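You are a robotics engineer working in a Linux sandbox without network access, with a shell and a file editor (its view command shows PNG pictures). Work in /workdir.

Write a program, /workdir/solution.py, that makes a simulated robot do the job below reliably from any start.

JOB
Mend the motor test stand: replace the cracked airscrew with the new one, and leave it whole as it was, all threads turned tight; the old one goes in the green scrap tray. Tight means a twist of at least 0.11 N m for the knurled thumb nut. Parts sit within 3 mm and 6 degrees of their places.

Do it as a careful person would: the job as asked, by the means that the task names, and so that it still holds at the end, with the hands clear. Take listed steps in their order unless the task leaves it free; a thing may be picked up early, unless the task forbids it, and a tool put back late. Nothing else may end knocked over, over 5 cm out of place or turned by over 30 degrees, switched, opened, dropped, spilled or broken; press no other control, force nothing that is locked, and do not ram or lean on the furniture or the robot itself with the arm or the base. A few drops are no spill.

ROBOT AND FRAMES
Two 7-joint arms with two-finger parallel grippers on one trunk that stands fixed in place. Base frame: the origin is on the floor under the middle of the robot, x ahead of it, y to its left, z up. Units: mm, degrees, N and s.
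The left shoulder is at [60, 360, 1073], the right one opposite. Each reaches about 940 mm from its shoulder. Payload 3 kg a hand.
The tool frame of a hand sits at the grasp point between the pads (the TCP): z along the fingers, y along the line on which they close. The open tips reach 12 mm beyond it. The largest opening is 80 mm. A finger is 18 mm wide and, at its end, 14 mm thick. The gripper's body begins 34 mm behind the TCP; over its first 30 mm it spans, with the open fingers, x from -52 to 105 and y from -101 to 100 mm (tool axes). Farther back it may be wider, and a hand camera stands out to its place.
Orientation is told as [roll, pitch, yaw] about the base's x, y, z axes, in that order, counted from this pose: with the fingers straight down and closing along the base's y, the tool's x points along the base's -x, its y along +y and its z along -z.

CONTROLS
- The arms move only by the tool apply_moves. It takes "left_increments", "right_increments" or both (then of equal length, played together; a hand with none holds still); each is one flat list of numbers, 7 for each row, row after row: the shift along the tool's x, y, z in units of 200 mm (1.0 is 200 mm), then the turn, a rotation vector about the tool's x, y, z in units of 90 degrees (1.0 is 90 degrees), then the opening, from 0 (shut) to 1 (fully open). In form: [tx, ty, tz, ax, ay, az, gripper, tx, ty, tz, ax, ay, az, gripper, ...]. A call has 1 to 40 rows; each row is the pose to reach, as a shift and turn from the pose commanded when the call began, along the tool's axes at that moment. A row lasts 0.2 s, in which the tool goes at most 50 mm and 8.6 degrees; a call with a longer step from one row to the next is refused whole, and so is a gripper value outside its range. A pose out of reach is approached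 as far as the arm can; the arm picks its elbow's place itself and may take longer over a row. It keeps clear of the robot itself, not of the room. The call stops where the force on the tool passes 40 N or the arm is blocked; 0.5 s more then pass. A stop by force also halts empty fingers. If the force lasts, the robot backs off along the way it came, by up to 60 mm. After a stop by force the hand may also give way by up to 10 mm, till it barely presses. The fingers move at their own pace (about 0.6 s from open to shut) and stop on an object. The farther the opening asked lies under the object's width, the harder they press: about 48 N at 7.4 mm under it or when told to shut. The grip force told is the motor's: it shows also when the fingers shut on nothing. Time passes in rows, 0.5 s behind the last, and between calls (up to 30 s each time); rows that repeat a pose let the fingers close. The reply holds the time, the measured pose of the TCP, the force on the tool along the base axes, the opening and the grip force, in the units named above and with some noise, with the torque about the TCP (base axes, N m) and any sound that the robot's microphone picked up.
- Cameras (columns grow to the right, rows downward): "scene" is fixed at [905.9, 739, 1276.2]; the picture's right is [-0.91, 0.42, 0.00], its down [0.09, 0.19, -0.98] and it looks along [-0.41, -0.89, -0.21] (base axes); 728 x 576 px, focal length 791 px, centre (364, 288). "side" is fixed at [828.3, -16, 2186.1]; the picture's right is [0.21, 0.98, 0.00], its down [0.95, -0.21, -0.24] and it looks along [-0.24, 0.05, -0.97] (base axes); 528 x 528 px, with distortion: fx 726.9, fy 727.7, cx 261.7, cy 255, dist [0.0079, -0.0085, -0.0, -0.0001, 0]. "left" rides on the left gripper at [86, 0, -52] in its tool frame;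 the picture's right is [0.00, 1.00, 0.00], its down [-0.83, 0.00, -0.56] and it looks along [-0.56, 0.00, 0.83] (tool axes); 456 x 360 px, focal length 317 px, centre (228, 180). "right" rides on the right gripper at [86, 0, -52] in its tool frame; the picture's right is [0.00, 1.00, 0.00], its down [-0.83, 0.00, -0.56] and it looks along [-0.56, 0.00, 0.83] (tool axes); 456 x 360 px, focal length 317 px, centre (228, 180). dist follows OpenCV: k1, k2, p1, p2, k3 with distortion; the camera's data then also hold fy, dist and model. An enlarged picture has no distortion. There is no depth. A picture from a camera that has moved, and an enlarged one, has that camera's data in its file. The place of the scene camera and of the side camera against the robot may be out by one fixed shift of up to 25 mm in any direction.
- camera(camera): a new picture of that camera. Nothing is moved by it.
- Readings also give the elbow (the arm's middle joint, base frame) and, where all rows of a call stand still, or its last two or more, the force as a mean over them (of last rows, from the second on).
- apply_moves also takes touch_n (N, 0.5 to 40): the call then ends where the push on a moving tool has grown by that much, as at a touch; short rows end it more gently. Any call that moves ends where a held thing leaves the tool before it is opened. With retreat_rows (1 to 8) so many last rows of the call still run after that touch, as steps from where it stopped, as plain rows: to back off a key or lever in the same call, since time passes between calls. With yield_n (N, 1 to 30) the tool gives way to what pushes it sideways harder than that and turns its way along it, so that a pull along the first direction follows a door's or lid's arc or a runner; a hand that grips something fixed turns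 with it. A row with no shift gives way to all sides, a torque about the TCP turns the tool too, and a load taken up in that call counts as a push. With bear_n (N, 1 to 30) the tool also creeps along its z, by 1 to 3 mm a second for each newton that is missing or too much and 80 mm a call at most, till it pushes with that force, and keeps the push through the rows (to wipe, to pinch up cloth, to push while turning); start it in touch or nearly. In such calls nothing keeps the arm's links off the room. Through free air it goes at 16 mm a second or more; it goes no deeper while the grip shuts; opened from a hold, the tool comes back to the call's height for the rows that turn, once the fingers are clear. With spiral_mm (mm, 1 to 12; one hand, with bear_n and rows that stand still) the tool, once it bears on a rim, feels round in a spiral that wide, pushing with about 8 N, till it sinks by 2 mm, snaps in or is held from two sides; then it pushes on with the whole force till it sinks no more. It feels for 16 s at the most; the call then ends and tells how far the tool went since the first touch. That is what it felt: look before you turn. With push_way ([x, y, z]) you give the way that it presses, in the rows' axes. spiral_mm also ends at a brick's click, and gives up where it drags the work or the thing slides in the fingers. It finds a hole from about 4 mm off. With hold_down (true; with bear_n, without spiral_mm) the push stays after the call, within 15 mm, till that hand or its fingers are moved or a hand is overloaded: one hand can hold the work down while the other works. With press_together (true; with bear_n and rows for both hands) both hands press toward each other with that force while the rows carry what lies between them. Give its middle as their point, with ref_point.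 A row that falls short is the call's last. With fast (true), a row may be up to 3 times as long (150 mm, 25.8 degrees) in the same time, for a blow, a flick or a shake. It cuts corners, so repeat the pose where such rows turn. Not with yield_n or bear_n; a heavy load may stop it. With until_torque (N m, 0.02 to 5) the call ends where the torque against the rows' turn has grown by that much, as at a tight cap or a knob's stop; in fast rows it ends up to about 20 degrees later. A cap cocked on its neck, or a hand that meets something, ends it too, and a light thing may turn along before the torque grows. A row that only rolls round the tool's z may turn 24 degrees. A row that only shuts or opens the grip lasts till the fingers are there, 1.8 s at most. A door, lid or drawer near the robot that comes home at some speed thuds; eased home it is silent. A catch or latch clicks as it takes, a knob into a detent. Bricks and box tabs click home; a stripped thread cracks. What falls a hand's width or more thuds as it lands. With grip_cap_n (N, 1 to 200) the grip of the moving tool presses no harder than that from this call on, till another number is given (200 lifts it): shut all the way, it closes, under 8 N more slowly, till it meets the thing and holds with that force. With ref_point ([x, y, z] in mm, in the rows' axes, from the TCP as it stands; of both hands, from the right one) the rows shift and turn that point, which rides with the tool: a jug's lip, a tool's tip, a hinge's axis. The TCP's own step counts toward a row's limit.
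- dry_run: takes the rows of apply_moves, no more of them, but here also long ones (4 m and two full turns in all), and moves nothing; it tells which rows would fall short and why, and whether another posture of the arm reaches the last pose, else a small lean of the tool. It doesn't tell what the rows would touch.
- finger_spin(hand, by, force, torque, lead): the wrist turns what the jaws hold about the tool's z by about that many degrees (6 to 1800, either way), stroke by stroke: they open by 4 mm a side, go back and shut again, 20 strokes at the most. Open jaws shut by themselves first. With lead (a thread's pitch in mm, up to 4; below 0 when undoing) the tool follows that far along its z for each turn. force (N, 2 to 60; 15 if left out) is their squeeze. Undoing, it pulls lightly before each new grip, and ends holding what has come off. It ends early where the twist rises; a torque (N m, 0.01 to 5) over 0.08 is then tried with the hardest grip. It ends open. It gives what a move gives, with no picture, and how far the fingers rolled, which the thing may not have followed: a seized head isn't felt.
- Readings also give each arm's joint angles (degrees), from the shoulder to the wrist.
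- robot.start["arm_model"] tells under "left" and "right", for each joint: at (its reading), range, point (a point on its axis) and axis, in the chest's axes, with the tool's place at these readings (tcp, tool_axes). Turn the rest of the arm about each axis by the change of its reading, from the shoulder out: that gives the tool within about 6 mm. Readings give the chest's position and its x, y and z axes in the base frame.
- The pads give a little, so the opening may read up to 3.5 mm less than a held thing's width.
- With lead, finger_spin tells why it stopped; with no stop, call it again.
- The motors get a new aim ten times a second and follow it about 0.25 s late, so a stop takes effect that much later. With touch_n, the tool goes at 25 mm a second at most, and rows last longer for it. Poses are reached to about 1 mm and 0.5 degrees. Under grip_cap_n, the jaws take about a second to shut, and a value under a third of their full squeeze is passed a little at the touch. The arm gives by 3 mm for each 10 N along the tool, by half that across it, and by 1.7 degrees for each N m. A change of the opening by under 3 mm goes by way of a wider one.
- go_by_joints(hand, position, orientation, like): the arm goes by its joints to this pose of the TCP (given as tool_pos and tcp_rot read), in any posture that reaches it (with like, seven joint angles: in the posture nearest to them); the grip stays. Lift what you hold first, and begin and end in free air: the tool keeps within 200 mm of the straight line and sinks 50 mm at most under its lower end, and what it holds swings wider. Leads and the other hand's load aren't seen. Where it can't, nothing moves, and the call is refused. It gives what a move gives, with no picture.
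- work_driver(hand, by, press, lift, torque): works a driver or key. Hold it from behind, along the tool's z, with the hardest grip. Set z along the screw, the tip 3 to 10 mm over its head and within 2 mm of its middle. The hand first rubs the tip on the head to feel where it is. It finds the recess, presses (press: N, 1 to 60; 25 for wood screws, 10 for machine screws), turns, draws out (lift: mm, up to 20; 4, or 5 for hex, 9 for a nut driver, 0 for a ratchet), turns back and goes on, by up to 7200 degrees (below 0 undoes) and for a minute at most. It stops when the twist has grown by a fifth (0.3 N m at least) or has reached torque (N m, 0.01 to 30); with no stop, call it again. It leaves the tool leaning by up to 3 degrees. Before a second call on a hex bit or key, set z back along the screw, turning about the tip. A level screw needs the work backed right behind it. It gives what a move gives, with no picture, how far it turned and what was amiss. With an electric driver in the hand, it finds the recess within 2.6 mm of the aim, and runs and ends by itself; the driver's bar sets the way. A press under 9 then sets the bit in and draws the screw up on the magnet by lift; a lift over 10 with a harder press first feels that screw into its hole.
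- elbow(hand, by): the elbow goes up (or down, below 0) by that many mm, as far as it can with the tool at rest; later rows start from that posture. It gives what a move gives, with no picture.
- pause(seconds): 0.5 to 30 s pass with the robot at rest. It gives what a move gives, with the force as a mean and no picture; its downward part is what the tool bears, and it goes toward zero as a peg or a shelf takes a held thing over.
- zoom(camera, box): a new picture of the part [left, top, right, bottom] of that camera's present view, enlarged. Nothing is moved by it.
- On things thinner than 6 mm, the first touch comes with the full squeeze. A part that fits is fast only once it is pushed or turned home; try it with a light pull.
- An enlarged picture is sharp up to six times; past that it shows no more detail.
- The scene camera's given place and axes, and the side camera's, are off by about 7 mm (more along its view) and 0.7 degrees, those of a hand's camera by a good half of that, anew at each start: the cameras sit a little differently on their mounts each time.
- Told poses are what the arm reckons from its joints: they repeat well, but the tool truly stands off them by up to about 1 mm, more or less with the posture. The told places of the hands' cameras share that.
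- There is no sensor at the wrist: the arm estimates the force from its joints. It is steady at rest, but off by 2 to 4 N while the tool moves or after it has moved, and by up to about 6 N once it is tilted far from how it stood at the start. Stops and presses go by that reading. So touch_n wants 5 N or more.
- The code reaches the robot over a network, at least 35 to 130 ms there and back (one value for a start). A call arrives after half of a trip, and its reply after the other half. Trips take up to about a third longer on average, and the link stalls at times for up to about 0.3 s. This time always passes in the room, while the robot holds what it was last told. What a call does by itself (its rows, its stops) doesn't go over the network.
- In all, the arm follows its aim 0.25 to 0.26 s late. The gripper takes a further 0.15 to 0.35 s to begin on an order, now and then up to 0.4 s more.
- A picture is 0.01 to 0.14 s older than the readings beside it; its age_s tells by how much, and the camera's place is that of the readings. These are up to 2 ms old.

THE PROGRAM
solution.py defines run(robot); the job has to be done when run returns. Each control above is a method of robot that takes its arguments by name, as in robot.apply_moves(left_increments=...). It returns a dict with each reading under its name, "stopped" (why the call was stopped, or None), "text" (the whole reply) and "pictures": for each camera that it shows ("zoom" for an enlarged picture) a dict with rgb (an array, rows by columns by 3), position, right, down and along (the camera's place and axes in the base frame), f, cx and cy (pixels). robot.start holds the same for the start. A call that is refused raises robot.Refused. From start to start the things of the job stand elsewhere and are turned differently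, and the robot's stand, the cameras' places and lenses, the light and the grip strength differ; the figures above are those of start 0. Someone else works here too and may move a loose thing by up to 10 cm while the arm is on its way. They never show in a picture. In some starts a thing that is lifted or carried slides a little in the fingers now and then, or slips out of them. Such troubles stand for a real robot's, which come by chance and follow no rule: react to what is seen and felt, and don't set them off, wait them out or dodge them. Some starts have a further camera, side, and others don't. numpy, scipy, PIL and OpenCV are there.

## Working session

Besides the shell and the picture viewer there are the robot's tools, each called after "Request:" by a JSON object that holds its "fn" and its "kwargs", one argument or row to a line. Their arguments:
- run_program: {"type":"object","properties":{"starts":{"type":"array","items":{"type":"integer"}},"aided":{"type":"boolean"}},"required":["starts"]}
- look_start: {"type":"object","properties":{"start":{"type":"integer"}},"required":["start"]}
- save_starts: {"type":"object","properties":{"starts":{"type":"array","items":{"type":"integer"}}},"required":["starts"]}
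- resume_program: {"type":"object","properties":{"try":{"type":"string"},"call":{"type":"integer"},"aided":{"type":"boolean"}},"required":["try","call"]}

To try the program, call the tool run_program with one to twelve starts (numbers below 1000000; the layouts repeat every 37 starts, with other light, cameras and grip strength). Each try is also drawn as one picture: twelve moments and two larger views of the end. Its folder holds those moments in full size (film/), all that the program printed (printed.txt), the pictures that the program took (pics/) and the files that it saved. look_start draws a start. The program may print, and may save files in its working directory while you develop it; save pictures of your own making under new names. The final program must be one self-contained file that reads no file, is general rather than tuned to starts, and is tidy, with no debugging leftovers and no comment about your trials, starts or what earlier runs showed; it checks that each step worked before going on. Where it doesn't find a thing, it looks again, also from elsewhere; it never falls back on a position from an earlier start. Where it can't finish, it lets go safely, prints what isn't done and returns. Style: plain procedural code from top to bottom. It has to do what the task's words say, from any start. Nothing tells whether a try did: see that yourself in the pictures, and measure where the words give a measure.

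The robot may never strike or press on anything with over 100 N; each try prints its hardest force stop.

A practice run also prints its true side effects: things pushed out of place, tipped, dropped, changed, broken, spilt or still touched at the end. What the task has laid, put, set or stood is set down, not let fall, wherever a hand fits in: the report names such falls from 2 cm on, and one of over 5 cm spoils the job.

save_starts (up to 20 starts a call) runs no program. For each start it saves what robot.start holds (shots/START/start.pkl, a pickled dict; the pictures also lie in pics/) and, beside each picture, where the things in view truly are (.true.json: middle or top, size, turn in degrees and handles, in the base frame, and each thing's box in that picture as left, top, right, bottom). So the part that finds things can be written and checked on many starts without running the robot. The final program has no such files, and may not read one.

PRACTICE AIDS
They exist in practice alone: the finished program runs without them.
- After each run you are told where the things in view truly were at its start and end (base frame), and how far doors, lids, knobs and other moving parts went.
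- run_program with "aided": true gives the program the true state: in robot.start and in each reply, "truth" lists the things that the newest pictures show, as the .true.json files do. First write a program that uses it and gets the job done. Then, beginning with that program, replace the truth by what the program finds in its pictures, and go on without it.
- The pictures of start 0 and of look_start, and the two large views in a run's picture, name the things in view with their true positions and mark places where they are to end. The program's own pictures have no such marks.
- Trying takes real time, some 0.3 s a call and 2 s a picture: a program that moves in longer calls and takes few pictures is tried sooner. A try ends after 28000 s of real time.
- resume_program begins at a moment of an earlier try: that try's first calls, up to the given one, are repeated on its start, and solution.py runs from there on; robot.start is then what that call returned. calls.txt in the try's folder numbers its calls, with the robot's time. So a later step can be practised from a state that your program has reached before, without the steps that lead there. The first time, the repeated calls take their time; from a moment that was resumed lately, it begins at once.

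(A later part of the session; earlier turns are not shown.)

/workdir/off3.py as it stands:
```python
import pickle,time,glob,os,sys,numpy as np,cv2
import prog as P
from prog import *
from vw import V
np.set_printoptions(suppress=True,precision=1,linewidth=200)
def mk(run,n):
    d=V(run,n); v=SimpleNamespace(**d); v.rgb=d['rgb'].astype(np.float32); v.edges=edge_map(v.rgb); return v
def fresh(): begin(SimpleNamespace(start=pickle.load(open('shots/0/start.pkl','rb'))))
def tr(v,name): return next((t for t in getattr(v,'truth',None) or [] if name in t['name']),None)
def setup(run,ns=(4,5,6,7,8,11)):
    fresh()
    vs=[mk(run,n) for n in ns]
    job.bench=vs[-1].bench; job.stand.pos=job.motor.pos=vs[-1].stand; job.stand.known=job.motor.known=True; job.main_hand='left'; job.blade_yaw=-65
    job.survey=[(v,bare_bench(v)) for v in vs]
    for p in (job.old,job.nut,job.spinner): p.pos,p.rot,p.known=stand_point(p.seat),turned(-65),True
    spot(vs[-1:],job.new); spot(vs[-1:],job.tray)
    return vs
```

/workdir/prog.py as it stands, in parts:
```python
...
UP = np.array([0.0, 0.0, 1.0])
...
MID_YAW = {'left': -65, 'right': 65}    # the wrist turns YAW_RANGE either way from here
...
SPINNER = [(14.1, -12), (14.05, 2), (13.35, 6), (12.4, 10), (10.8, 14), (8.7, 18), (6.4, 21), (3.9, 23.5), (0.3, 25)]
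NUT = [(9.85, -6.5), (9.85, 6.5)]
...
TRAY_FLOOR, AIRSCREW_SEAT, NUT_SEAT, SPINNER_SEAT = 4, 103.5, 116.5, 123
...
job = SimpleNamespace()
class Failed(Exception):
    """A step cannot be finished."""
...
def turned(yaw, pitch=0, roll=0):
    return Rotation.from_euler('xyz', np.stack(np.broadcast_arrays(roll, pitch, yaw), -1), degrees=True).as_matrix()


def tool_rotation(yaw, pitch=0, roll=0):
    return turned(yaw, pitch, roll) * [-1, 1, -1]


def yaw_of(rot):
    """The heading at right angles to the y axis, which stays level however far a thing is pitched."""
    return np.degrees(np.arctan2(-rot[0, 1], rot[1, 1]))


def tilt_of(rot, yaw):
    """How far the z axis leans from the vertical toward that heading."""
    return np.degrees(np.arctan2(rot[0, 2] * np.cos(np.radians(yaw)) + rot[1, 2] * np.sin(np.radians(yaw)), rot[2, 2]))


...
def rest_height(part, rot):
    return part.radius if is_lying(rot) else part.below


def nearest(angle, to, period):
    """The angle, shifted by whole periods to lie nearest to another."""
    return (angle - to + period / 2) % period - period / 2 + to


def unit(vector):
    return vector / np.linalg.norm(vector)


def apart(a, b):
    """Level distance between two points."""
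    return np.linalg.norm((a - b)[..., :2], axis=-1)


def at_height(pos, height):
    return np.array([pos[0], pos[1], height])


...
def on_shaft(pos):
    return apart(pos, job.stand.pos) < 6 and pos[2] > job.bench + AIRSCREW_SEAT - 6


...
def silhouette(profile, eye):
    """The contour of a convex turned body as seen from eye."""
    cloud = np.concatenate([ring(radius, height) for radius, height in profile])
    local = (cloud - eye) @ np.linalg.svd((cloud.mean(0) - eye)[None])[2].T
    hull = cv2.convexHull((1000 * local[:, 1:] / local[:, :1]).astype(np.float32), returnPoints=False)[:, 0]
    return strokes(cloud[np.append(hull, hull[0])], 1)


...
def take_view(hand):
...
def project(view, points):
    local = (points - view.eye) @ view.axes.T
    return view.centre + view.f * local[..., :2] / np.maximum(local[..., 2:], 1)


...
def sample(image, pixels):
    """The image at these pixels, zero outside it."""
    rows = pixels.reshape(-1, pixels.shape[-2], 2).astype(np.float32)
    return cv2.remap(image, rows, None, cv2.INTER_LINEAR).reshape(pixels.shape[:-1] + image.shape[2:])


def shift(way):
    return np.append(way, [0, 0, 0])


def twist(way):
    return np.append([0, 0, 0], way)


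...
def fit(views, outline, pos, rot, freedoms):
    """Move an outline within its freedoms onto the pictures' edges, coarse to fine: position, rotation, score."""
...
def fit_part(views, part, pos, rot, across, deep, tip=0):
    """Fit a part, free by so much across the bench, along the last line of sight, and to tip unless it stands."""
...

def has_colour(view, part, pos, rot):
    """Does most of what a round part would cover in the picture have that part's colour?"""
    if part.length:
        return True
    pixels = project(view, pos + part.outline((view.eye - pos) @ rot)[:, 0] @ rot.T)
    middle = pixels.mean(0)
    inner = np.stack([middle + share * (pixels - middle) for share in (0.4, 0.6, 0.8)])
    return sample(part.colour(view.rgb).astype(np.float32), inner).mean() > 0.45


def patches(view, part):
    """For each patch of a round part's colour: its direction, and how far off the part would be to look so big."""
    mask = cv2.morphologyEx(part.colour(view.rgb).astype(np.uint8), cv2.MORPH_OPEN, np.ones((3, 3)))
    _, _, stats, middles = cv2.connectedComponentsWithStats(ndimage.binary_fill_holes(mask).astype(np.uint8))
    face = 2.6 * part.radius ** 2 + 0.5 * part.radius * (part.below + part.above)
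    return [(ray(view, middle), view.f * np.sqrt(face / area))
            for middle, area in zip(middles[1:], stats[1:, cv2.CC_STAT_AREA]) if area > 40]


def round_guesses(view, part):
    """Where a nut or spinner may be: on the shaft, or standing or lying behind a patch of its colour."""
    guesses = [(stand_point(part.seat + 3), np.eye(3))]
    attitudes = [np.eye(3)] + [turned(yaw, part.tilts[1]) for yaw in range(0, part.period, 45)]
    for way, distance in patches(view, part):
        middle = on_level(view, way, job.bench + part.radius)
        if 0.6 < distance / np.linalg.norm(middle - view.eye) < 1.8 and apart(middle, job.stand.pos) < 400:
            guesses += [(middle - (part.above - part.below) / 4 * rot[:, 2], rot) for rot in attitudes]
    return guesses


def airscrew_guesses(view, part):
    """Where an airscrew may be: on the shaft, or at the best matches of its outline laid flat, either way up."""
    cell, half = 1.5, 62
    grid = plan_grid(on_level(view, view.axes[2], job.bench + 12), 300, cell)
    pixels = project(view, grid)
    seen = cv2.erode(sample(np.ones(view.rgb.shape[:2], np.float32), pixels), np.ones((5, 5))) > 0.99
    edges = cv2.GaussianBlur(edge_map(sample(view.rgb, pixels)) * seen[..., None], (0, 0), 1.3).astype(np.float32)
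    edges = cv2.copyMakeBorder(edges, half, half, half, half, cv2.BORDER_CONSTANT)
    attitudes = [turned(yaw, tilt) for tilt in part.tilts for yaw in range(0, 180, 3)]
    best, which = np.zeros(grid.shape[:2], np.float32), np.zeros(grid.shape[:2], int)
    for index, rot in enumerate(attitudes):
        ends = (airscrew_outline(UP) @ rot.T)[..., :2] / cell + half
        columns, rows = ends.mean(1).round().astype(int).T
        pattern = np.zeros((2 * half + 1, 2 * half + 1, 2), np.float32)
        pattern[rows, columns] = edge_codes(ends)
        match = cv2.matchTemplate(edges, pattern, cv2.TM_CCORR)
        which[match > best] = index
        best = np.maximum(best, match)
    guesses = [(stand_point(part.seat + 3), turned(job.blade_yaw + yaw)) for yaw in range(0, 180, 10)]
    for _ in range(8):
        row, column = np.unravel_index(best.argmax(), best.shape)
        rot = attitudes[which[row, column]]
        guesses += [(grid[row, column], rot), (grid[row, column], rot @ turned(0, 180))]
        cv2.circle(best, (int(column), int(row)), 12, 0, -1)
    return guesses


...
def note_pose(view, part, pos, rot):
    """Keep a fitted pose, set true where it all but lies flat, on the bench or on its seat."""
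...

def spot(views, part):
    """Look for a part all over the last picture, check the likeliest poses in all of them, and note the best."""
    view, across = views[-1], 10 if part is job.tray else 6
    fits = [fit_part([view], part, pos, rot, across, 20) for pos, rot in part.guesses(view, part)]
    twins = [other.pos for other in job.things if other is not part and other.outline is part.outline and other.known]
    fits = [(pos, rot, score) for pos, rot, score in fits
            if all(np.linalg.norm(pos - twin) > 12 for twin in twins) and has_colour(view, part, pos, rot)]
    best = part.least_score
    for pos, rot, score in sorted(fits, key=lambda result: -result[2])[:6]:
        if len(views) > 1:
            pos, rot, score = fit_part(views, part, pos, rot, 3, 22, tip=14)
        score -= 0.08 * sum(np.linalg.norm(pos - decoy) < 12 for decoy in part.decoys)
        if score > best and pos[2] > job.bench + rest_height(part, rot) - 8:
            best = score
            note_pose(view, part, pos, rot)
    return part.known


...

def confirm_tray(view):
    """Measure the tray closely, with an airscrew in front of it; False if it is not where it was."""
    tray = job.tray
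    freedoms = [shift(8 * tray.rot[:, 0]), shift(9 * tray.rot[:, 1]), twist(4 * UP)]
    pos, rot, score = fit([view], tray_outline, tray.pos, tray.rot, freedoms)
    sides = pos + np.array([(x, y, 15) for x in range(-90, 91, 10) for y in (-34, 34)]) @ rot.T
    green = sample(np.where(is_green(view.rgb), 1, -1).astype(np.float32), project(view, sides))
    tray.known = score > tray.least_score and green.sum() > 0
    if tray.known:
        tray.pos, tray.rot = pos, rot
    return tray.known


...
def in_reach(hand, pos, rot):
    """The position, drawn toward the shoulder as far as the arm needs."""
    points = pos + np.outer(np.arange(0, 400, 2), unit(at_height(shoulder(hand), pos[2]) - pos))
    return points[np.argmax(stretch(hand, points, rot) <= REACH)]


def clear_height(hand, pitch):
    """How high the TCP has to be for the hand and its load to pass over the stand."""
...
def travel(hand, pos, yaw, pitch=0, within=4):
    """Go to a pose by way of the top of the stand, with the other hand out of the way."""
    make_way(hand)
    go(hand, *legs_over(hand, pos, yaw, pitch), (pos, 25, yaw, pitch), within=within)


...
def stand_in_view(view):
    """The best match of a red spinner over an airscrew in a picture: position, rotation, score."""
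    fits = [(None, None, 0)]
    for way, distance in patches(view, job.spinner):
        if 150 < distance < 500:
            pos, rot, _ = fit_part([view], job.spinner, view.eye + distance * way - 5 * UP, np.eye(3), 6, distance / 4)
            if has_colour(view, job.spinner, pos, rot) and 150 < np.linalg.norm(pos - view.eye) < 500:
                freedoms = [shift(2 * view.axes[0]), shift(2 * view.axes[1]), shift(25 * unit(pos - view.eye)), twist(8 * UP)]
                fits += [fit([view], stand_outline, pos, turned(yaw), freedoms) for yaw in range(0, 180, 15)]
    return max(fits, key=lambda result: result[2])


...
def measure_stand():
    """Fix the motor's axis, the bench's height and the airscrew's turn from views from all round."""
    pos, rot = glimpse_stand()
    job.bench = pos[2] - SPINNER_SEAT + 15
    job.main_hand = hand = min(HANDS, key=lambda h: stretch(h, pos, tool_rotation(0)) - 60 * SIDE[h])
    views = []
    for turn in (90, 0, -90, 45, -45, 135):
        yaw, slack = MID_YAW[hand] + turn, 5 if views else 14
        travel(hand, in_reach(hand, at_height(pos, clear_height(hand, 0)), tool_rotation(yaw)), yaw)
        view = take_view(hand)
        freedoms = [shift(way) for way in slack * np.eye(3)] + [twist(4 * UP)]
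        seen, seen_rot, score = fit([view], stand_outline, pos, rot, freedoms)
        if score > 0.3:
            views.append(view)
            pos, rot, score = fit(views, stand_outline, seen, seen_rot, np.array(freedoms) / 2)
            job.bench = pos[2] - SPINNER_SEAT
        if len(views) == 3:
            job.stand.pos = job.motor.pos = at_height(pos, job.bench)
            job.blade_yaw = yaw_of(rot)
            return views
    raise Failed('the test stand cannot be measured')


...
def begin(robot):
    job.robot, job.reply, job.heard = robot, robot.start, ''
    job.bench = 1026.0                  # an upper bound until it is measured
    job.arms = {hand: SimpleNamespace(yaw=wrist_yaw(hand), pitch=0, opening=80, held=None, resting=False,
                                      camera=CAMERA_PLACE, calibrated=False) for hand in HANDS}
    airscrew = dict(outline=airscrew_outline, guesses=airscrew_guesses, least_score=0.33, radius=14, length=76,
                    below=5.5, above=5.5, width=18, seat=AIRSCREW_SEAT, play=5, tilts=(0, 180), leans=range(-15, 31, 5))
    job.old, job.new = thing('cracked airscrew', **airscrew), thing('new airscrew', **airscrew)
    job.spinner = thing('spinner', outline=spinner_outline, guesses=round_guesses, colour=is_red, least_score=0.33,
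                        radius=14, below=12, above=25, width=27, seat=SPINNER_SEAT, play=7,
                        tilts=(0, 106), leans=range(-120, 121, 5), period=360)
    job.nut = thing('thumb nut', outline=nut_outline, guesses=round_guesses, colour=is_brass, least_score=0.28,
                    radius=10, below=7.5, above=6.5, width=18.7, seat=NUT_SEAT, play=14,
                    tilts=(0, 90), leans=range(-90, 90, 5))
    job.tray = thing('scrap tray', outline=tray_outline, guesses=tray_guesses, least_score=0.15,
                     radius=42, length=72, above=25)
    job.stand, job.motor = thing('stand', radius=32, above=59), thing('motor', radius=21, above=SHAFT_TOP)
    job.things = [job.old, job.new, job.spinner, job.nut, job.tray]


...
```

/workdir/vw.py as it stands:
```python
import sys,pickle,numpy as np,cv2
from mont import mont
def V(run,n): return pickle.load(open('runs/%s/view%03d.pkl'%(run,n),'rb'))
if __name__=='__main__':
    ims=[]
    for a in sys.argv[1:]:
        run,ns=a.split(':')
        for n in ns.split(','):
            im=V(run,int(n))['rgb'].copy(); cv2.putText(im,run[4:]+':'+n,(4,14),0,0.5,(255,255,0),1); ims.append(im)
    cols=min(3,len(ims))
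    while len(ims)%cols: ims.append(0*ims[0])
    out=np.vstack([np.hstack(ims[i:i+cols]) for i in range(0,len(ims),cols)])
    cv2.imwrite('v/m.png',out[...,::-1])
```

```bash
cd /workdir; python3 - <<'E'
s=open('parts/e_find.py').read()
a=s.index("    views = []\n    for turn in (90, 0, -90"); b=s.index("    raise Failed('the test stand cannot be measured')")
s=s[:a]+'''    views, weights, pulls, yaws = [], [], [], []
    for turn in (90, 0, -90, 45, -45, 135):
        yaw, slack = MID_YAW[hand] + turn, 5 if views else 14
        travel(hand, in_reach(hand, at_height(pos, clear_height(hand, 0)), tool_rotation(yaw)), yaw)
        view = take_view(hand)
        seen, seen_rot, score = fit([view], stand_outline, pos, rot, [shift(way) for way in slack * np.eye(3)] + [twist(4 * UP)])
        if score > 0.3:
            pos, rot = fit_part([view], job.spinner, seen, np.eye(3), 2, 4)[0], seen_rot
            job.bench, sight = pos[2] - SPINNER_SEAT, unit(pos - view.eye)
            views.append(view)
            weights.append(np.eye(3) - 0.9 * np.outer(sight, sight))
            pulls.append(weights[-1] @ pos)
            yaws.append(yaw_of(rot))
        if len(views) == 3:
            job.stand.pos = job.motor.pos = np.linalg.solve(sum(weights), sum(pulls)) - SPINNER_SEAT * UP
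            job.bench, job.blade_yaw = job.stand.pos[2], np.mean(nearest(np.array(yaws), yaws[0], 180))
            return views
'''+s[b:]
open('parts/e_find.py','w').write(s)
E
cat parts/*.py > prog.py
cat > t_spot.py <<'E'
from off3 import *
import re
which=sys.argv[1:] 
for s in (2,3,4,5,6,9,12,16,20,23,27,35):
    run='013_start%d'%s; setup(run)
    for line in open('runs/%s/printed.txt'%run):
        m=re.search(r'^(.{7}) row .* v (\d+) (\d+)',line)
        if not m or 'None' in line: continue
        part={'spinner':job.spinner,'thumb n':job.nut,'cracked':job.old,'new air':job.new}[m[1]]
        if which and m[1][0] not in which: continue
        n0,n1=int(m[2]),int(m[3]); vs=[mk(run,n) for n in range(n0,n1+1)]
        T=next((tr(v,part.name) for v in vs if tr(v,part.name)),None)
        if not T or T['centre'][2]<500: continue
        job.old.known=False; job.new.known=part is job.old
        part.known=False; t=time.time(); used=0
        sc=[]
        f0=P.note_pose
        for k in range(2,len(vs)+1):
            if spot(vs[k-2:k],part) or spot(vs[k-2:k][::-1],part): used=k; break
        c=np.array(T['centre'],float)
        if not used: print(s,m[1],n0,'NOT FOUND',c-job.stand.pos,T['tilt']); continue
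        mid=part.pos+(6.5*part.rot[:,2] if part is job.spinner else 0)
        best=fit_part(vs[used-2:used],part,part.pos,part.rot,1,1)[2]
        print(s,m[1],n0,'k',used,(c-job.stand.pos).round(),'err',mid-c,'tilt %.0f/%d'%(tilt_of(part.rot,yaw_of(part.rot)),T['tilt']),'yaw %.0f/%d'%(yaw_of(part.rot),T['yaw']),'s %.2f'%best,'%.0fs'%(time.time()-t))
E
python3 t_spot.py s t
```

```text
2 spinner 13 k 2 [ -0.   0. 131.] err [-0.3 -1.1 -1.2] tilt 0/0 yaw -0/-90 s 0.51 0s
2 spinner 19 k 2 [ -0.   0. 131.] err [ 0.1 -0.8 -1.2] tilt 0/0 yaw -0/-91 s 0.52 0s
2 spinner 25 k 2 [116.  11.  12.] err [1.6 1.2 1.8] tilt 94/105 yaw 50/161 s 0.56 1s
2 thumb n 31 k 2 [22. 45. 17.] err [ 0.7 -0.  -0.1] tilt 0/0 yaw -0/-28 s 0.47 1s
3 spinner 13 k 2 [ 69. 115.  18.] err [-0.9 -1.5  0.7] tilt 0/0 yaw -0/-135 s 0.59 1s
3 thumb n 19 k 2 [22. 46. 17.] err [ 0.  -0.5  1.7] tilt 0/0 yaw -0/-30 s 0.48 1s
4 spinner 13 k 2 [ -0.   0. 131.] err [-1.8 -1.4 -1.4] tilt 0/0 yaw -0/-90 s 0.44 0s
4 spinner 19 k 2 [46. 95. 18.] err [  5.7  -3.4 -13.6] tilt 135/0 yaw -9/-124 s 0.46 1s
4 thumb n 25 k 2 [ -0.   0. 122.] err [-2.5 -2.6 -2. ] tilt 0/0 yaw -0/32 s 0.33 0s
4 thumb n 31 k 2 [18. 65. 10.] err [-1.8  1.4  0.1] tilt 90/90 yaw 88/180 s 0.38 1s
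5 spinner 13 k 2 [ 49. 111.  18.] err [ 0.9 -0.4  0.1] tilt 0/0 yaw -0/-153 s 0.62 2s
5 thumb n 19 k 2 [242.  53.  10.] err [-91.3 -23.1  41.7] tilt 90/90 yaw 91/-154 s 0.38 1s
6 spinner 13 k 2 [ 55. 112.  18.] err [1.8 2.4 0.3] tilt 0/0 yaw -0/-133 s 0.57 1s
6 thumb n 19 k 2 [41. 91.  7.] err [1.3 2.2 0.3] tilt 0/0 yaw -0/-103 s 0.38 1s
9 spinner 13 k 2 [ 66. 134.  18.] err [ 0.5 -1.4  0. ] tilt 0/0 yaw -0/-138 s 0.59 1s
9 thumb n 19 k 2 [29. 62.  7.] err [ 135.4 -126.5   38.1] tilt 90/0 yaw 67/-47 s 0.40 2s
12 spinner 13 k 2 [ 60. 120.  19.] err [ 0.7  3.4 -0.2] tilt 0/0 yaw -0/-135 s 0.54 2s
12 thumb n 19 k 2 [23. 39. 18.] err [ 1.2  0.5 -3.3] tilt 0/0 yaw -0/-20 s 0.46 2s
16 spinner 13 k 2 [ 52. 114.  19.] err [  7.5   3.  -10.6] tilt 106/0 yaw -3/-153 s 0.48 2s
16 thumb n 19 k 2 [-29. 171.  11.] err [ 0.   3.5 -0.8] tilt 90/90 yaw 91/180 s 0.31 2s
20 spinner 13 k 2 [ 79. 129.  18.] err [-0.8  1.1  0.6] tilt 0/0 yaw -0/-23 s 0.63 2s
20 thumb n 19 k 2 [ 27. 144.  10.] err [-0.9  0.8  0.1] tilt 85/90 yaw 98/3 s 0.31 2s
23 spinner 13 k 2 [201. 125.  13.] err [ 4.6 -6.  -9.7] tilt 129/119 yaw -0/-35 s 0.45 2s
23 thumb n 19 k 2 [ -0.  -0. 123.] err [ 0.1  0.2 -1.4] tilt 0/0 yaw -0/42 s 0.46 1s
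23 thumb n 25 k 2 [50. 97.  8.] err [-0.3 -0.2 -3.7] tilt 0/0 yaw -0/-37 s 0.61 2s
27 spinner 13 k 2 [ 52. 149.  13.] err [ 1.7  2.1 -3.4] tilt 97/105 yaw -112/12 s 0.55 2s
27 thumb n 19 k 2 [29. 63.  8.] err [125.4 -24.6  50.4] tilt 98/0 yaw 90/-73 s 0.42 2s
35 spinner 13 k 2 [ 45. 109.  12.] err [ 0.2  0.4 -0.2] tilt 106/107 yaw -169/104 s 0.70 2s
35 thumb n 19 k 2 [70. 89.  7.] err [-0.2  1.1  0.1] tilt 0/0 yaw -0/34 s 0.59 2s
```

```bash
cd /workdir; python3 - <<'E'
s=open('parts/b_vision.py').read()
a=s.index("def has_colour("); b=s.index("def patches(")
s=s[:a]+'''def colour_match(view, part, pos, rot):
    """How well a round part's colour fills its contour in the picture and ends there, up to 1."""
    if part.length:
        return 1
    pixels = project(view, pos + silhouette(part.profile, (view.eye - pos) @ rot)[:, 0] @ rot.T)
    middle = pixels.mean(0)
    rings = np.stack([middle + share * (pixels - middle) for share in (0.4, 0.6, 0.8, 1.3)])
    shares = sample(part.colour(view.rgb).astype(np.float32), rings).mean(1)
    return shares[:3].mean() - shares[3]


def likeness(view, part, pos, rot):
    """How much a picture looks like the part in about this pose, by its edges and its colour."""
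    slack = np.linalg.norm(pos - view.eye) / 100
    pos, rot, score = fit([view], part.outline, pos, rot, [shift(slack * way) for way in view.axes[:2]])
    return score * min(1, 0.2 + colour_match(view, part, pos, rot))


'''+s[b:]
a=s.index("def spot("); b=s.index("def confirm_tray(")
s=s[:a]+'''def may_rest(part, pos, rot):
    """Could a part rest in this pose: not sunk into the bench, not afloat, and not where its twin is?"""
    height = pos[2] - job.bench - rest_height(part, rot)
    highest = 130 if apart(pos, job.stand.pos) < 45 else 35 if part.length else 16
    twins = [other for other in job.things if other is not part and other.outline is part.outline and other.known]
    return -5 < height < highest and all(np.linalg.norm(pos - twin.pos) > 12 for twin in twins)


def spot(views, part):
    """Look for a part all over the last picture, check the likeliest poses in all of them, and note the best."""
    view, across = views[-1], 10 if part is job.tray else 6
    fits = [fit_part([view], part, pos, rot, across, 14) for pos, rot in part.guesses(view, part)]
    fits.sort(key=lambda result: -result[2] * colour_match(view, part, *result[:2]))
    best = part.least_score
    for pos, rot, _ in fits[:8]:
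        if len(views) > 1:
            pos, rot, _ = fit_part(views, part, pos, rot, 3, 20, tip=14)
        score = np.mean([likeness(each, part, pos, rot) for each in views])
        score -= 0.08 * sum(np.linalg.norm(pos - decoy) < 12 for decoy in part.decoys)
        if score > best and may_rest(part, pos, rot):
            best = score
            note_pose(view, part, pos, rot)
    return part.known


def confirm(view, part):
    """Measure a part closely where it is thought to be, standing or lying; False if it is not there."""
    best, part.known, aim = 0.28, False, part.pos
    for rot in [part.rot] + ([] if part.length or on_shaft(aim) else attitudes(part)):
        pos, rot, score = fit_part([view], part, aim, rot, 6, 8)
        score *= min(1, 0.2 + colour_match(view, part, pos, rot))
        if score > best and may_rest(part, pos, rot):
            best = score + 0.02
            note_pose(view, part, pos, rot)
    return part.known


'''+s[b:]
s=s.replace("""    attitudes = [np.eye(3)] + [turned(yaw, part.tilts[1]) for yaw in range(0, part.period, 45)]
""","").replace("for rot in attitudes]\n    return guesses\n\n\ndef airscrew","for rot in attitudes(part)]\n    return guesses\n\n\ndef airscrew")
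s=s.replace("def round_guesses(",'''def attitudes(part):
    """A round part standing, and lying with its bore to all sides."""
    return [np.eye(3)] + [turned(yaw, part.tilts[1]) for yaw in range(0, part.period, 45)]


def round_guesses(''')
s=s.replace("    attitudes = [turned(yaw, tilt) for tilt","    turns = [turned(yaw, tilt) for tilt").replace("enumerate(attitudes)","enumerate(turns)").replace("rot = attitudes[which","rot = turns[which")
open('parts/b_vision.py','w').write(s)
s=open('parts/e_find.py').read()
s=s.replace("if has_colour(view, job.spinner, pos, rot) and","if colour_match(view, job.spinner, pos, rot) > 0.4 and")
open('parts/e_find.py','w').write(s)
s=open('parts/g_steps.py').read()
s=s.replace("colour=is_red, least_score=0.33,","colour=is_red, profile=SPINNER, least_score=0.36,").replace("colour=is_brass, least_score=0.28,","colour=is_brass, profile=NUT, least_score=0.3,")
open('parts/g_steps.py','w').write(s)
s=open('t_spot.py').read()
s=s.replace("best=fit_part(vs[used-2:used],part,part.pos,part.rot,1,1)[2]","best=np.mean([likeness(v,part,part.pos,part.rot) for v in vs[used-2:used]])")
s+='''        keep=part.pos,part.rot; o=[]
        for v in vs[-2:]:
            part.pos,part.rot=keep; ok=confirm(v,part); mid=part.pos+(6.5*part.rot[:,2] if part is job.spinner else 0)
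            o+=['|',mid-c,'%.0f %.0f %.2f'%(tilt_of(part.rot,yaw_of(part.rot)),yaw_of(part.rot),likeness(v,part,part.pos,part.rot))] if ok else ['| no']
        print('          ',*o)
'''
open('t_spot.py','w').write(s)
E
cat parts/*.py > prog.py; python3 t_spot.py s t | sed -e 's/  */ /g' | paste - - | cut -c1-200
```

```text
2 spinner 13 k 2 [ -0. 0. 131.] err [-0.3 -1.1 -1.2] tilt 0/0 yaw -0/-90 s 0.56 1s	 | [ 0.4 -0.9 -1.2] 0 -0 0.62 | [ 0.2 0.5 -1.2] 0 -0 0.69
2 spinner 19 k 2 [ -0. 0. 131.] err [ 0.1 -0.8 -1.2] tilt 0/0 yaw -0/-91 s 0.54 1s	 | [ 1. -0.8 -1.2] 0 -0 0.58 | [ 1. 0.6 -1.2] 0 -0 0.68
2 spinner 25 k 2 [116. 11. 12.] err [1.5 1. 1.6] tilt 95/105 yaw 48/161 s 0.61 1s	 | [ 2.4 -1.8 -2.5] 95 47 0.65 | [-0.2 0.1 0.5] 106 41 0.65
2 thumb n 31 k 2 [22. 45. 17.] err [ 0.7 -0. -0.2] tilt 0/0 yaw -0/-28 s 0.55 2s	 | [ 1. 0.1 -0.2] 0 -0 0.66 | no
3 spinner 13 k 2 [ 69. 115. 18.] err [-0.9 -1.3 0.7] tilt 0/0 yaw -0/-135 s 0.61 2s	 | [-0.4 -0.8 0.7] 0 -0 0.51 | no
3 thumb n 19 k 2 [22. 46. 17.] err [-0. -0.6 1.5] tilt 0/0 yaw -0/-30 s 0.51 2s	 | [-0.8 1.2 4. ] 0 -0 0.60 | no
4 spinner 13 k 2 [ -0. 0. 131.] err [-1.8 -1.4 -1.4] tilt 0/0 yaw -0/-90 s 0.50 1s	 | [ 0.4 -1.7 -1.4] 0 -0 0.60 | [ 0.7 -0.5 -1.4] 0 -0 0.71
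4 spinner 19 k 2 [46. 95. 18.] err [-2.4 0.6 0.6] tilt 0/0 yaw -0/-124 s 0.65 2s	 | no | [-3.3 -1.6 -9.9] 106 177 0.32
4 thumb n 25 k 2 [ -0. 0. 122.] err [-2.4 -2.5 -2. ] tilt 0/0 yaw -0/32 s 0.44 1s	 | [-0.6 0.9 1.2] 0 -0 0.44 | [ 0.4 -0.2 0. ] 0 -0 0.66
4 thumb n 31 NOT FOUND [18. 65.2 9.9] 90	5 spinner 13 k 2 [ 49. 111. 18.] err [ 0.9 -0.4 0.1] tilt 0/0 yaw -0/-153 s 0.69 2s
 | [ 1.2 -0.1 0.1] 0 -0 0.67 | [ 3.5 6.2 -6.2] 106 74 0.36	5 thumb n 19 k 5 [242. 53. 10.] err [ 1.3 -0.6 -0.4] tilt 103/90 yaw 105/-154 s 0.31 10s
 | no | [ 1. -0.6 -0.4] 103 105 0.45	6 spinner 13 k 2 [ 55. 112. 18.] err [1.7 2.4 0.3] tilt 0/0 yaw -0/-133 s 0.65 2s
 | [1.4 0.9 0.3] 0 -0 0.74 | [-0.4 -0.1 0.3] 0 -0 0.73	6 thumb n 19 k 2 [41. 91. 7.] err [1. 2.2 0.3] tilt 0/0 yaw -0/-103 s 0.41 2s
 | [0.6 1.4 0.3] 0 -0 0.64 | [-1.4 0.2 0.3] 0 -0 0.60	9 spinner 13 k 2 [ 66. 134. 18.] err [ 0.5 -1.3 0. ] tilt 0/0 yaw -0/-138 s 0.65 2s
 | [ 0.4 -1.5 0. ] 0 -0 0.74 | [ 0.4 -1.6 0. ] 0 -0 0.68	9 thumb n 19 k 2 [29. 62. 7.] err [ 0.7 -1.2 0. ] tilt 0/0 yaw -0/-47 s 0.40 2s
 | [-0.2 -0.7 0. ] 0 -0 0.59 | no	12 spinner 13 k 2 [ 60. 120. 19.] err [ 1.6 2. -5. ] tilt 0/0 yaw -0/-135 s 0.70 2s
 | [ 0.5 1.8 -0.2] 0 -0 0.74 | [-0.8 0.5 -0.2] 0 -0 0.68	12 thumb n 19 k 2 [23. 39. 18.] err [ 1.2 0.4 -3.2] tilt 0/0 yaw -0/-20 s 0.54 2s
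 | [0.5 1.8 0.5] 0 -0 0.66 | no	16 spinner 13 k 2 [ 52. 114. 19.] err [ 3.3 -0.1 -0.3] tilt 0/0 yaw -0/-153 s 0.68 2s
 | [ 1.9 1.7 -0.3] 0 -0 0.68 | [-0.8 1.5 -0.3] 0 -0 0.64	16 thumb n 19 k 3 [-29. 171. 11.] err [-3.1 0.5 -0.8] tilt 90/90 yaw 89/180 s 0.30 4s
 | [0.7 3.1 2.4] 90 90 0.51 | no	20 spinner 13 k 2 [ 79. 129. 18.] err [-0.8 1. 0.6] tilt 0/0 yaw -0/-23 s 0.67 2s
 | [-1. 1. 0.6] 0 -0 0.68 | [0.5 0.3 0.6] 0 -0 0.64	20 thumb n 19 k 3 [ 27. 144. 10.] err [-0.1 -0.1 0.1] tilt 90/90 yaw 95/3 s 0.50 6s
 | [-1.4 2.2 4.1] 90 94 0.48 | no	23 spinner 13 k 2 [201. 125. 13.] err [-3.9 -4.6 -2.9] tilt 146/119 yaw -74/-35 s 0.40 5s
 | [ 0.4 -1.3 -4. ] 106 31 0.56 | [-2.9 -1.9 2.1] 0 -0 0.48	23 thumb n 19 k 2 [ -0. -0. 123.] err [ 0.1 0.2 -1.4] tilt 0/0 yaw -0/42 s 0.47 2s
 | [-0.9 1.9 1.1] 0 -0 0.49 | [-1.4 -0.9 0.5] 0 -0 0.57	23 thumb n 25 k 2 [50. 97. 8.] err [-0.3 -0.4 -3.6] tilt 0/0 yaw -0/-37 s 0.61 2s
 | [-1. 1. -0.1] 0 -0 0.65 | [-1.5 -0.9 -0.1] 0 -0 0.66	27 spinner 13 k 2 [ 52. 149. 13.] err [ 1.7 2. -3.4] tilt 98/105 yaw -111/12 s 0.63 2s
 | [ 0.7 1. -0.3] 106 -107 0.69 | [ 0.3 2.2 -4.2] 106 -108 0.70	27 thumb n 19 k 2 [29. 63. 8.] err [ 2.1 0. -0. ] tilt 0/0 yaw -0/-73 s 0.40 2s
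 | [ 1.3 1. -0. ] 0 -0 0.58 | no	35 spinner 13 k 2 [ 45. 109. 12.] err [ 0.2 0.4 -0.2] tilt 106/107 yaw -169/104 s 0.70 2s
 | [2.8 1.9 3.7] 106 -158 0.41 | [ 0.2 0.4 -0.2] 106 -169 0.69	35 thumb n 19 k 2 [70. 89. 7.] err [-0.2 1.1 0.1] tilt 0/0 yaw -0/34 s 0.60 2s
 | [-0.5 0.8 0.1] 0 -0 0.63 | [-0.5 0.4 0.1] 0 -0 0.71	
```

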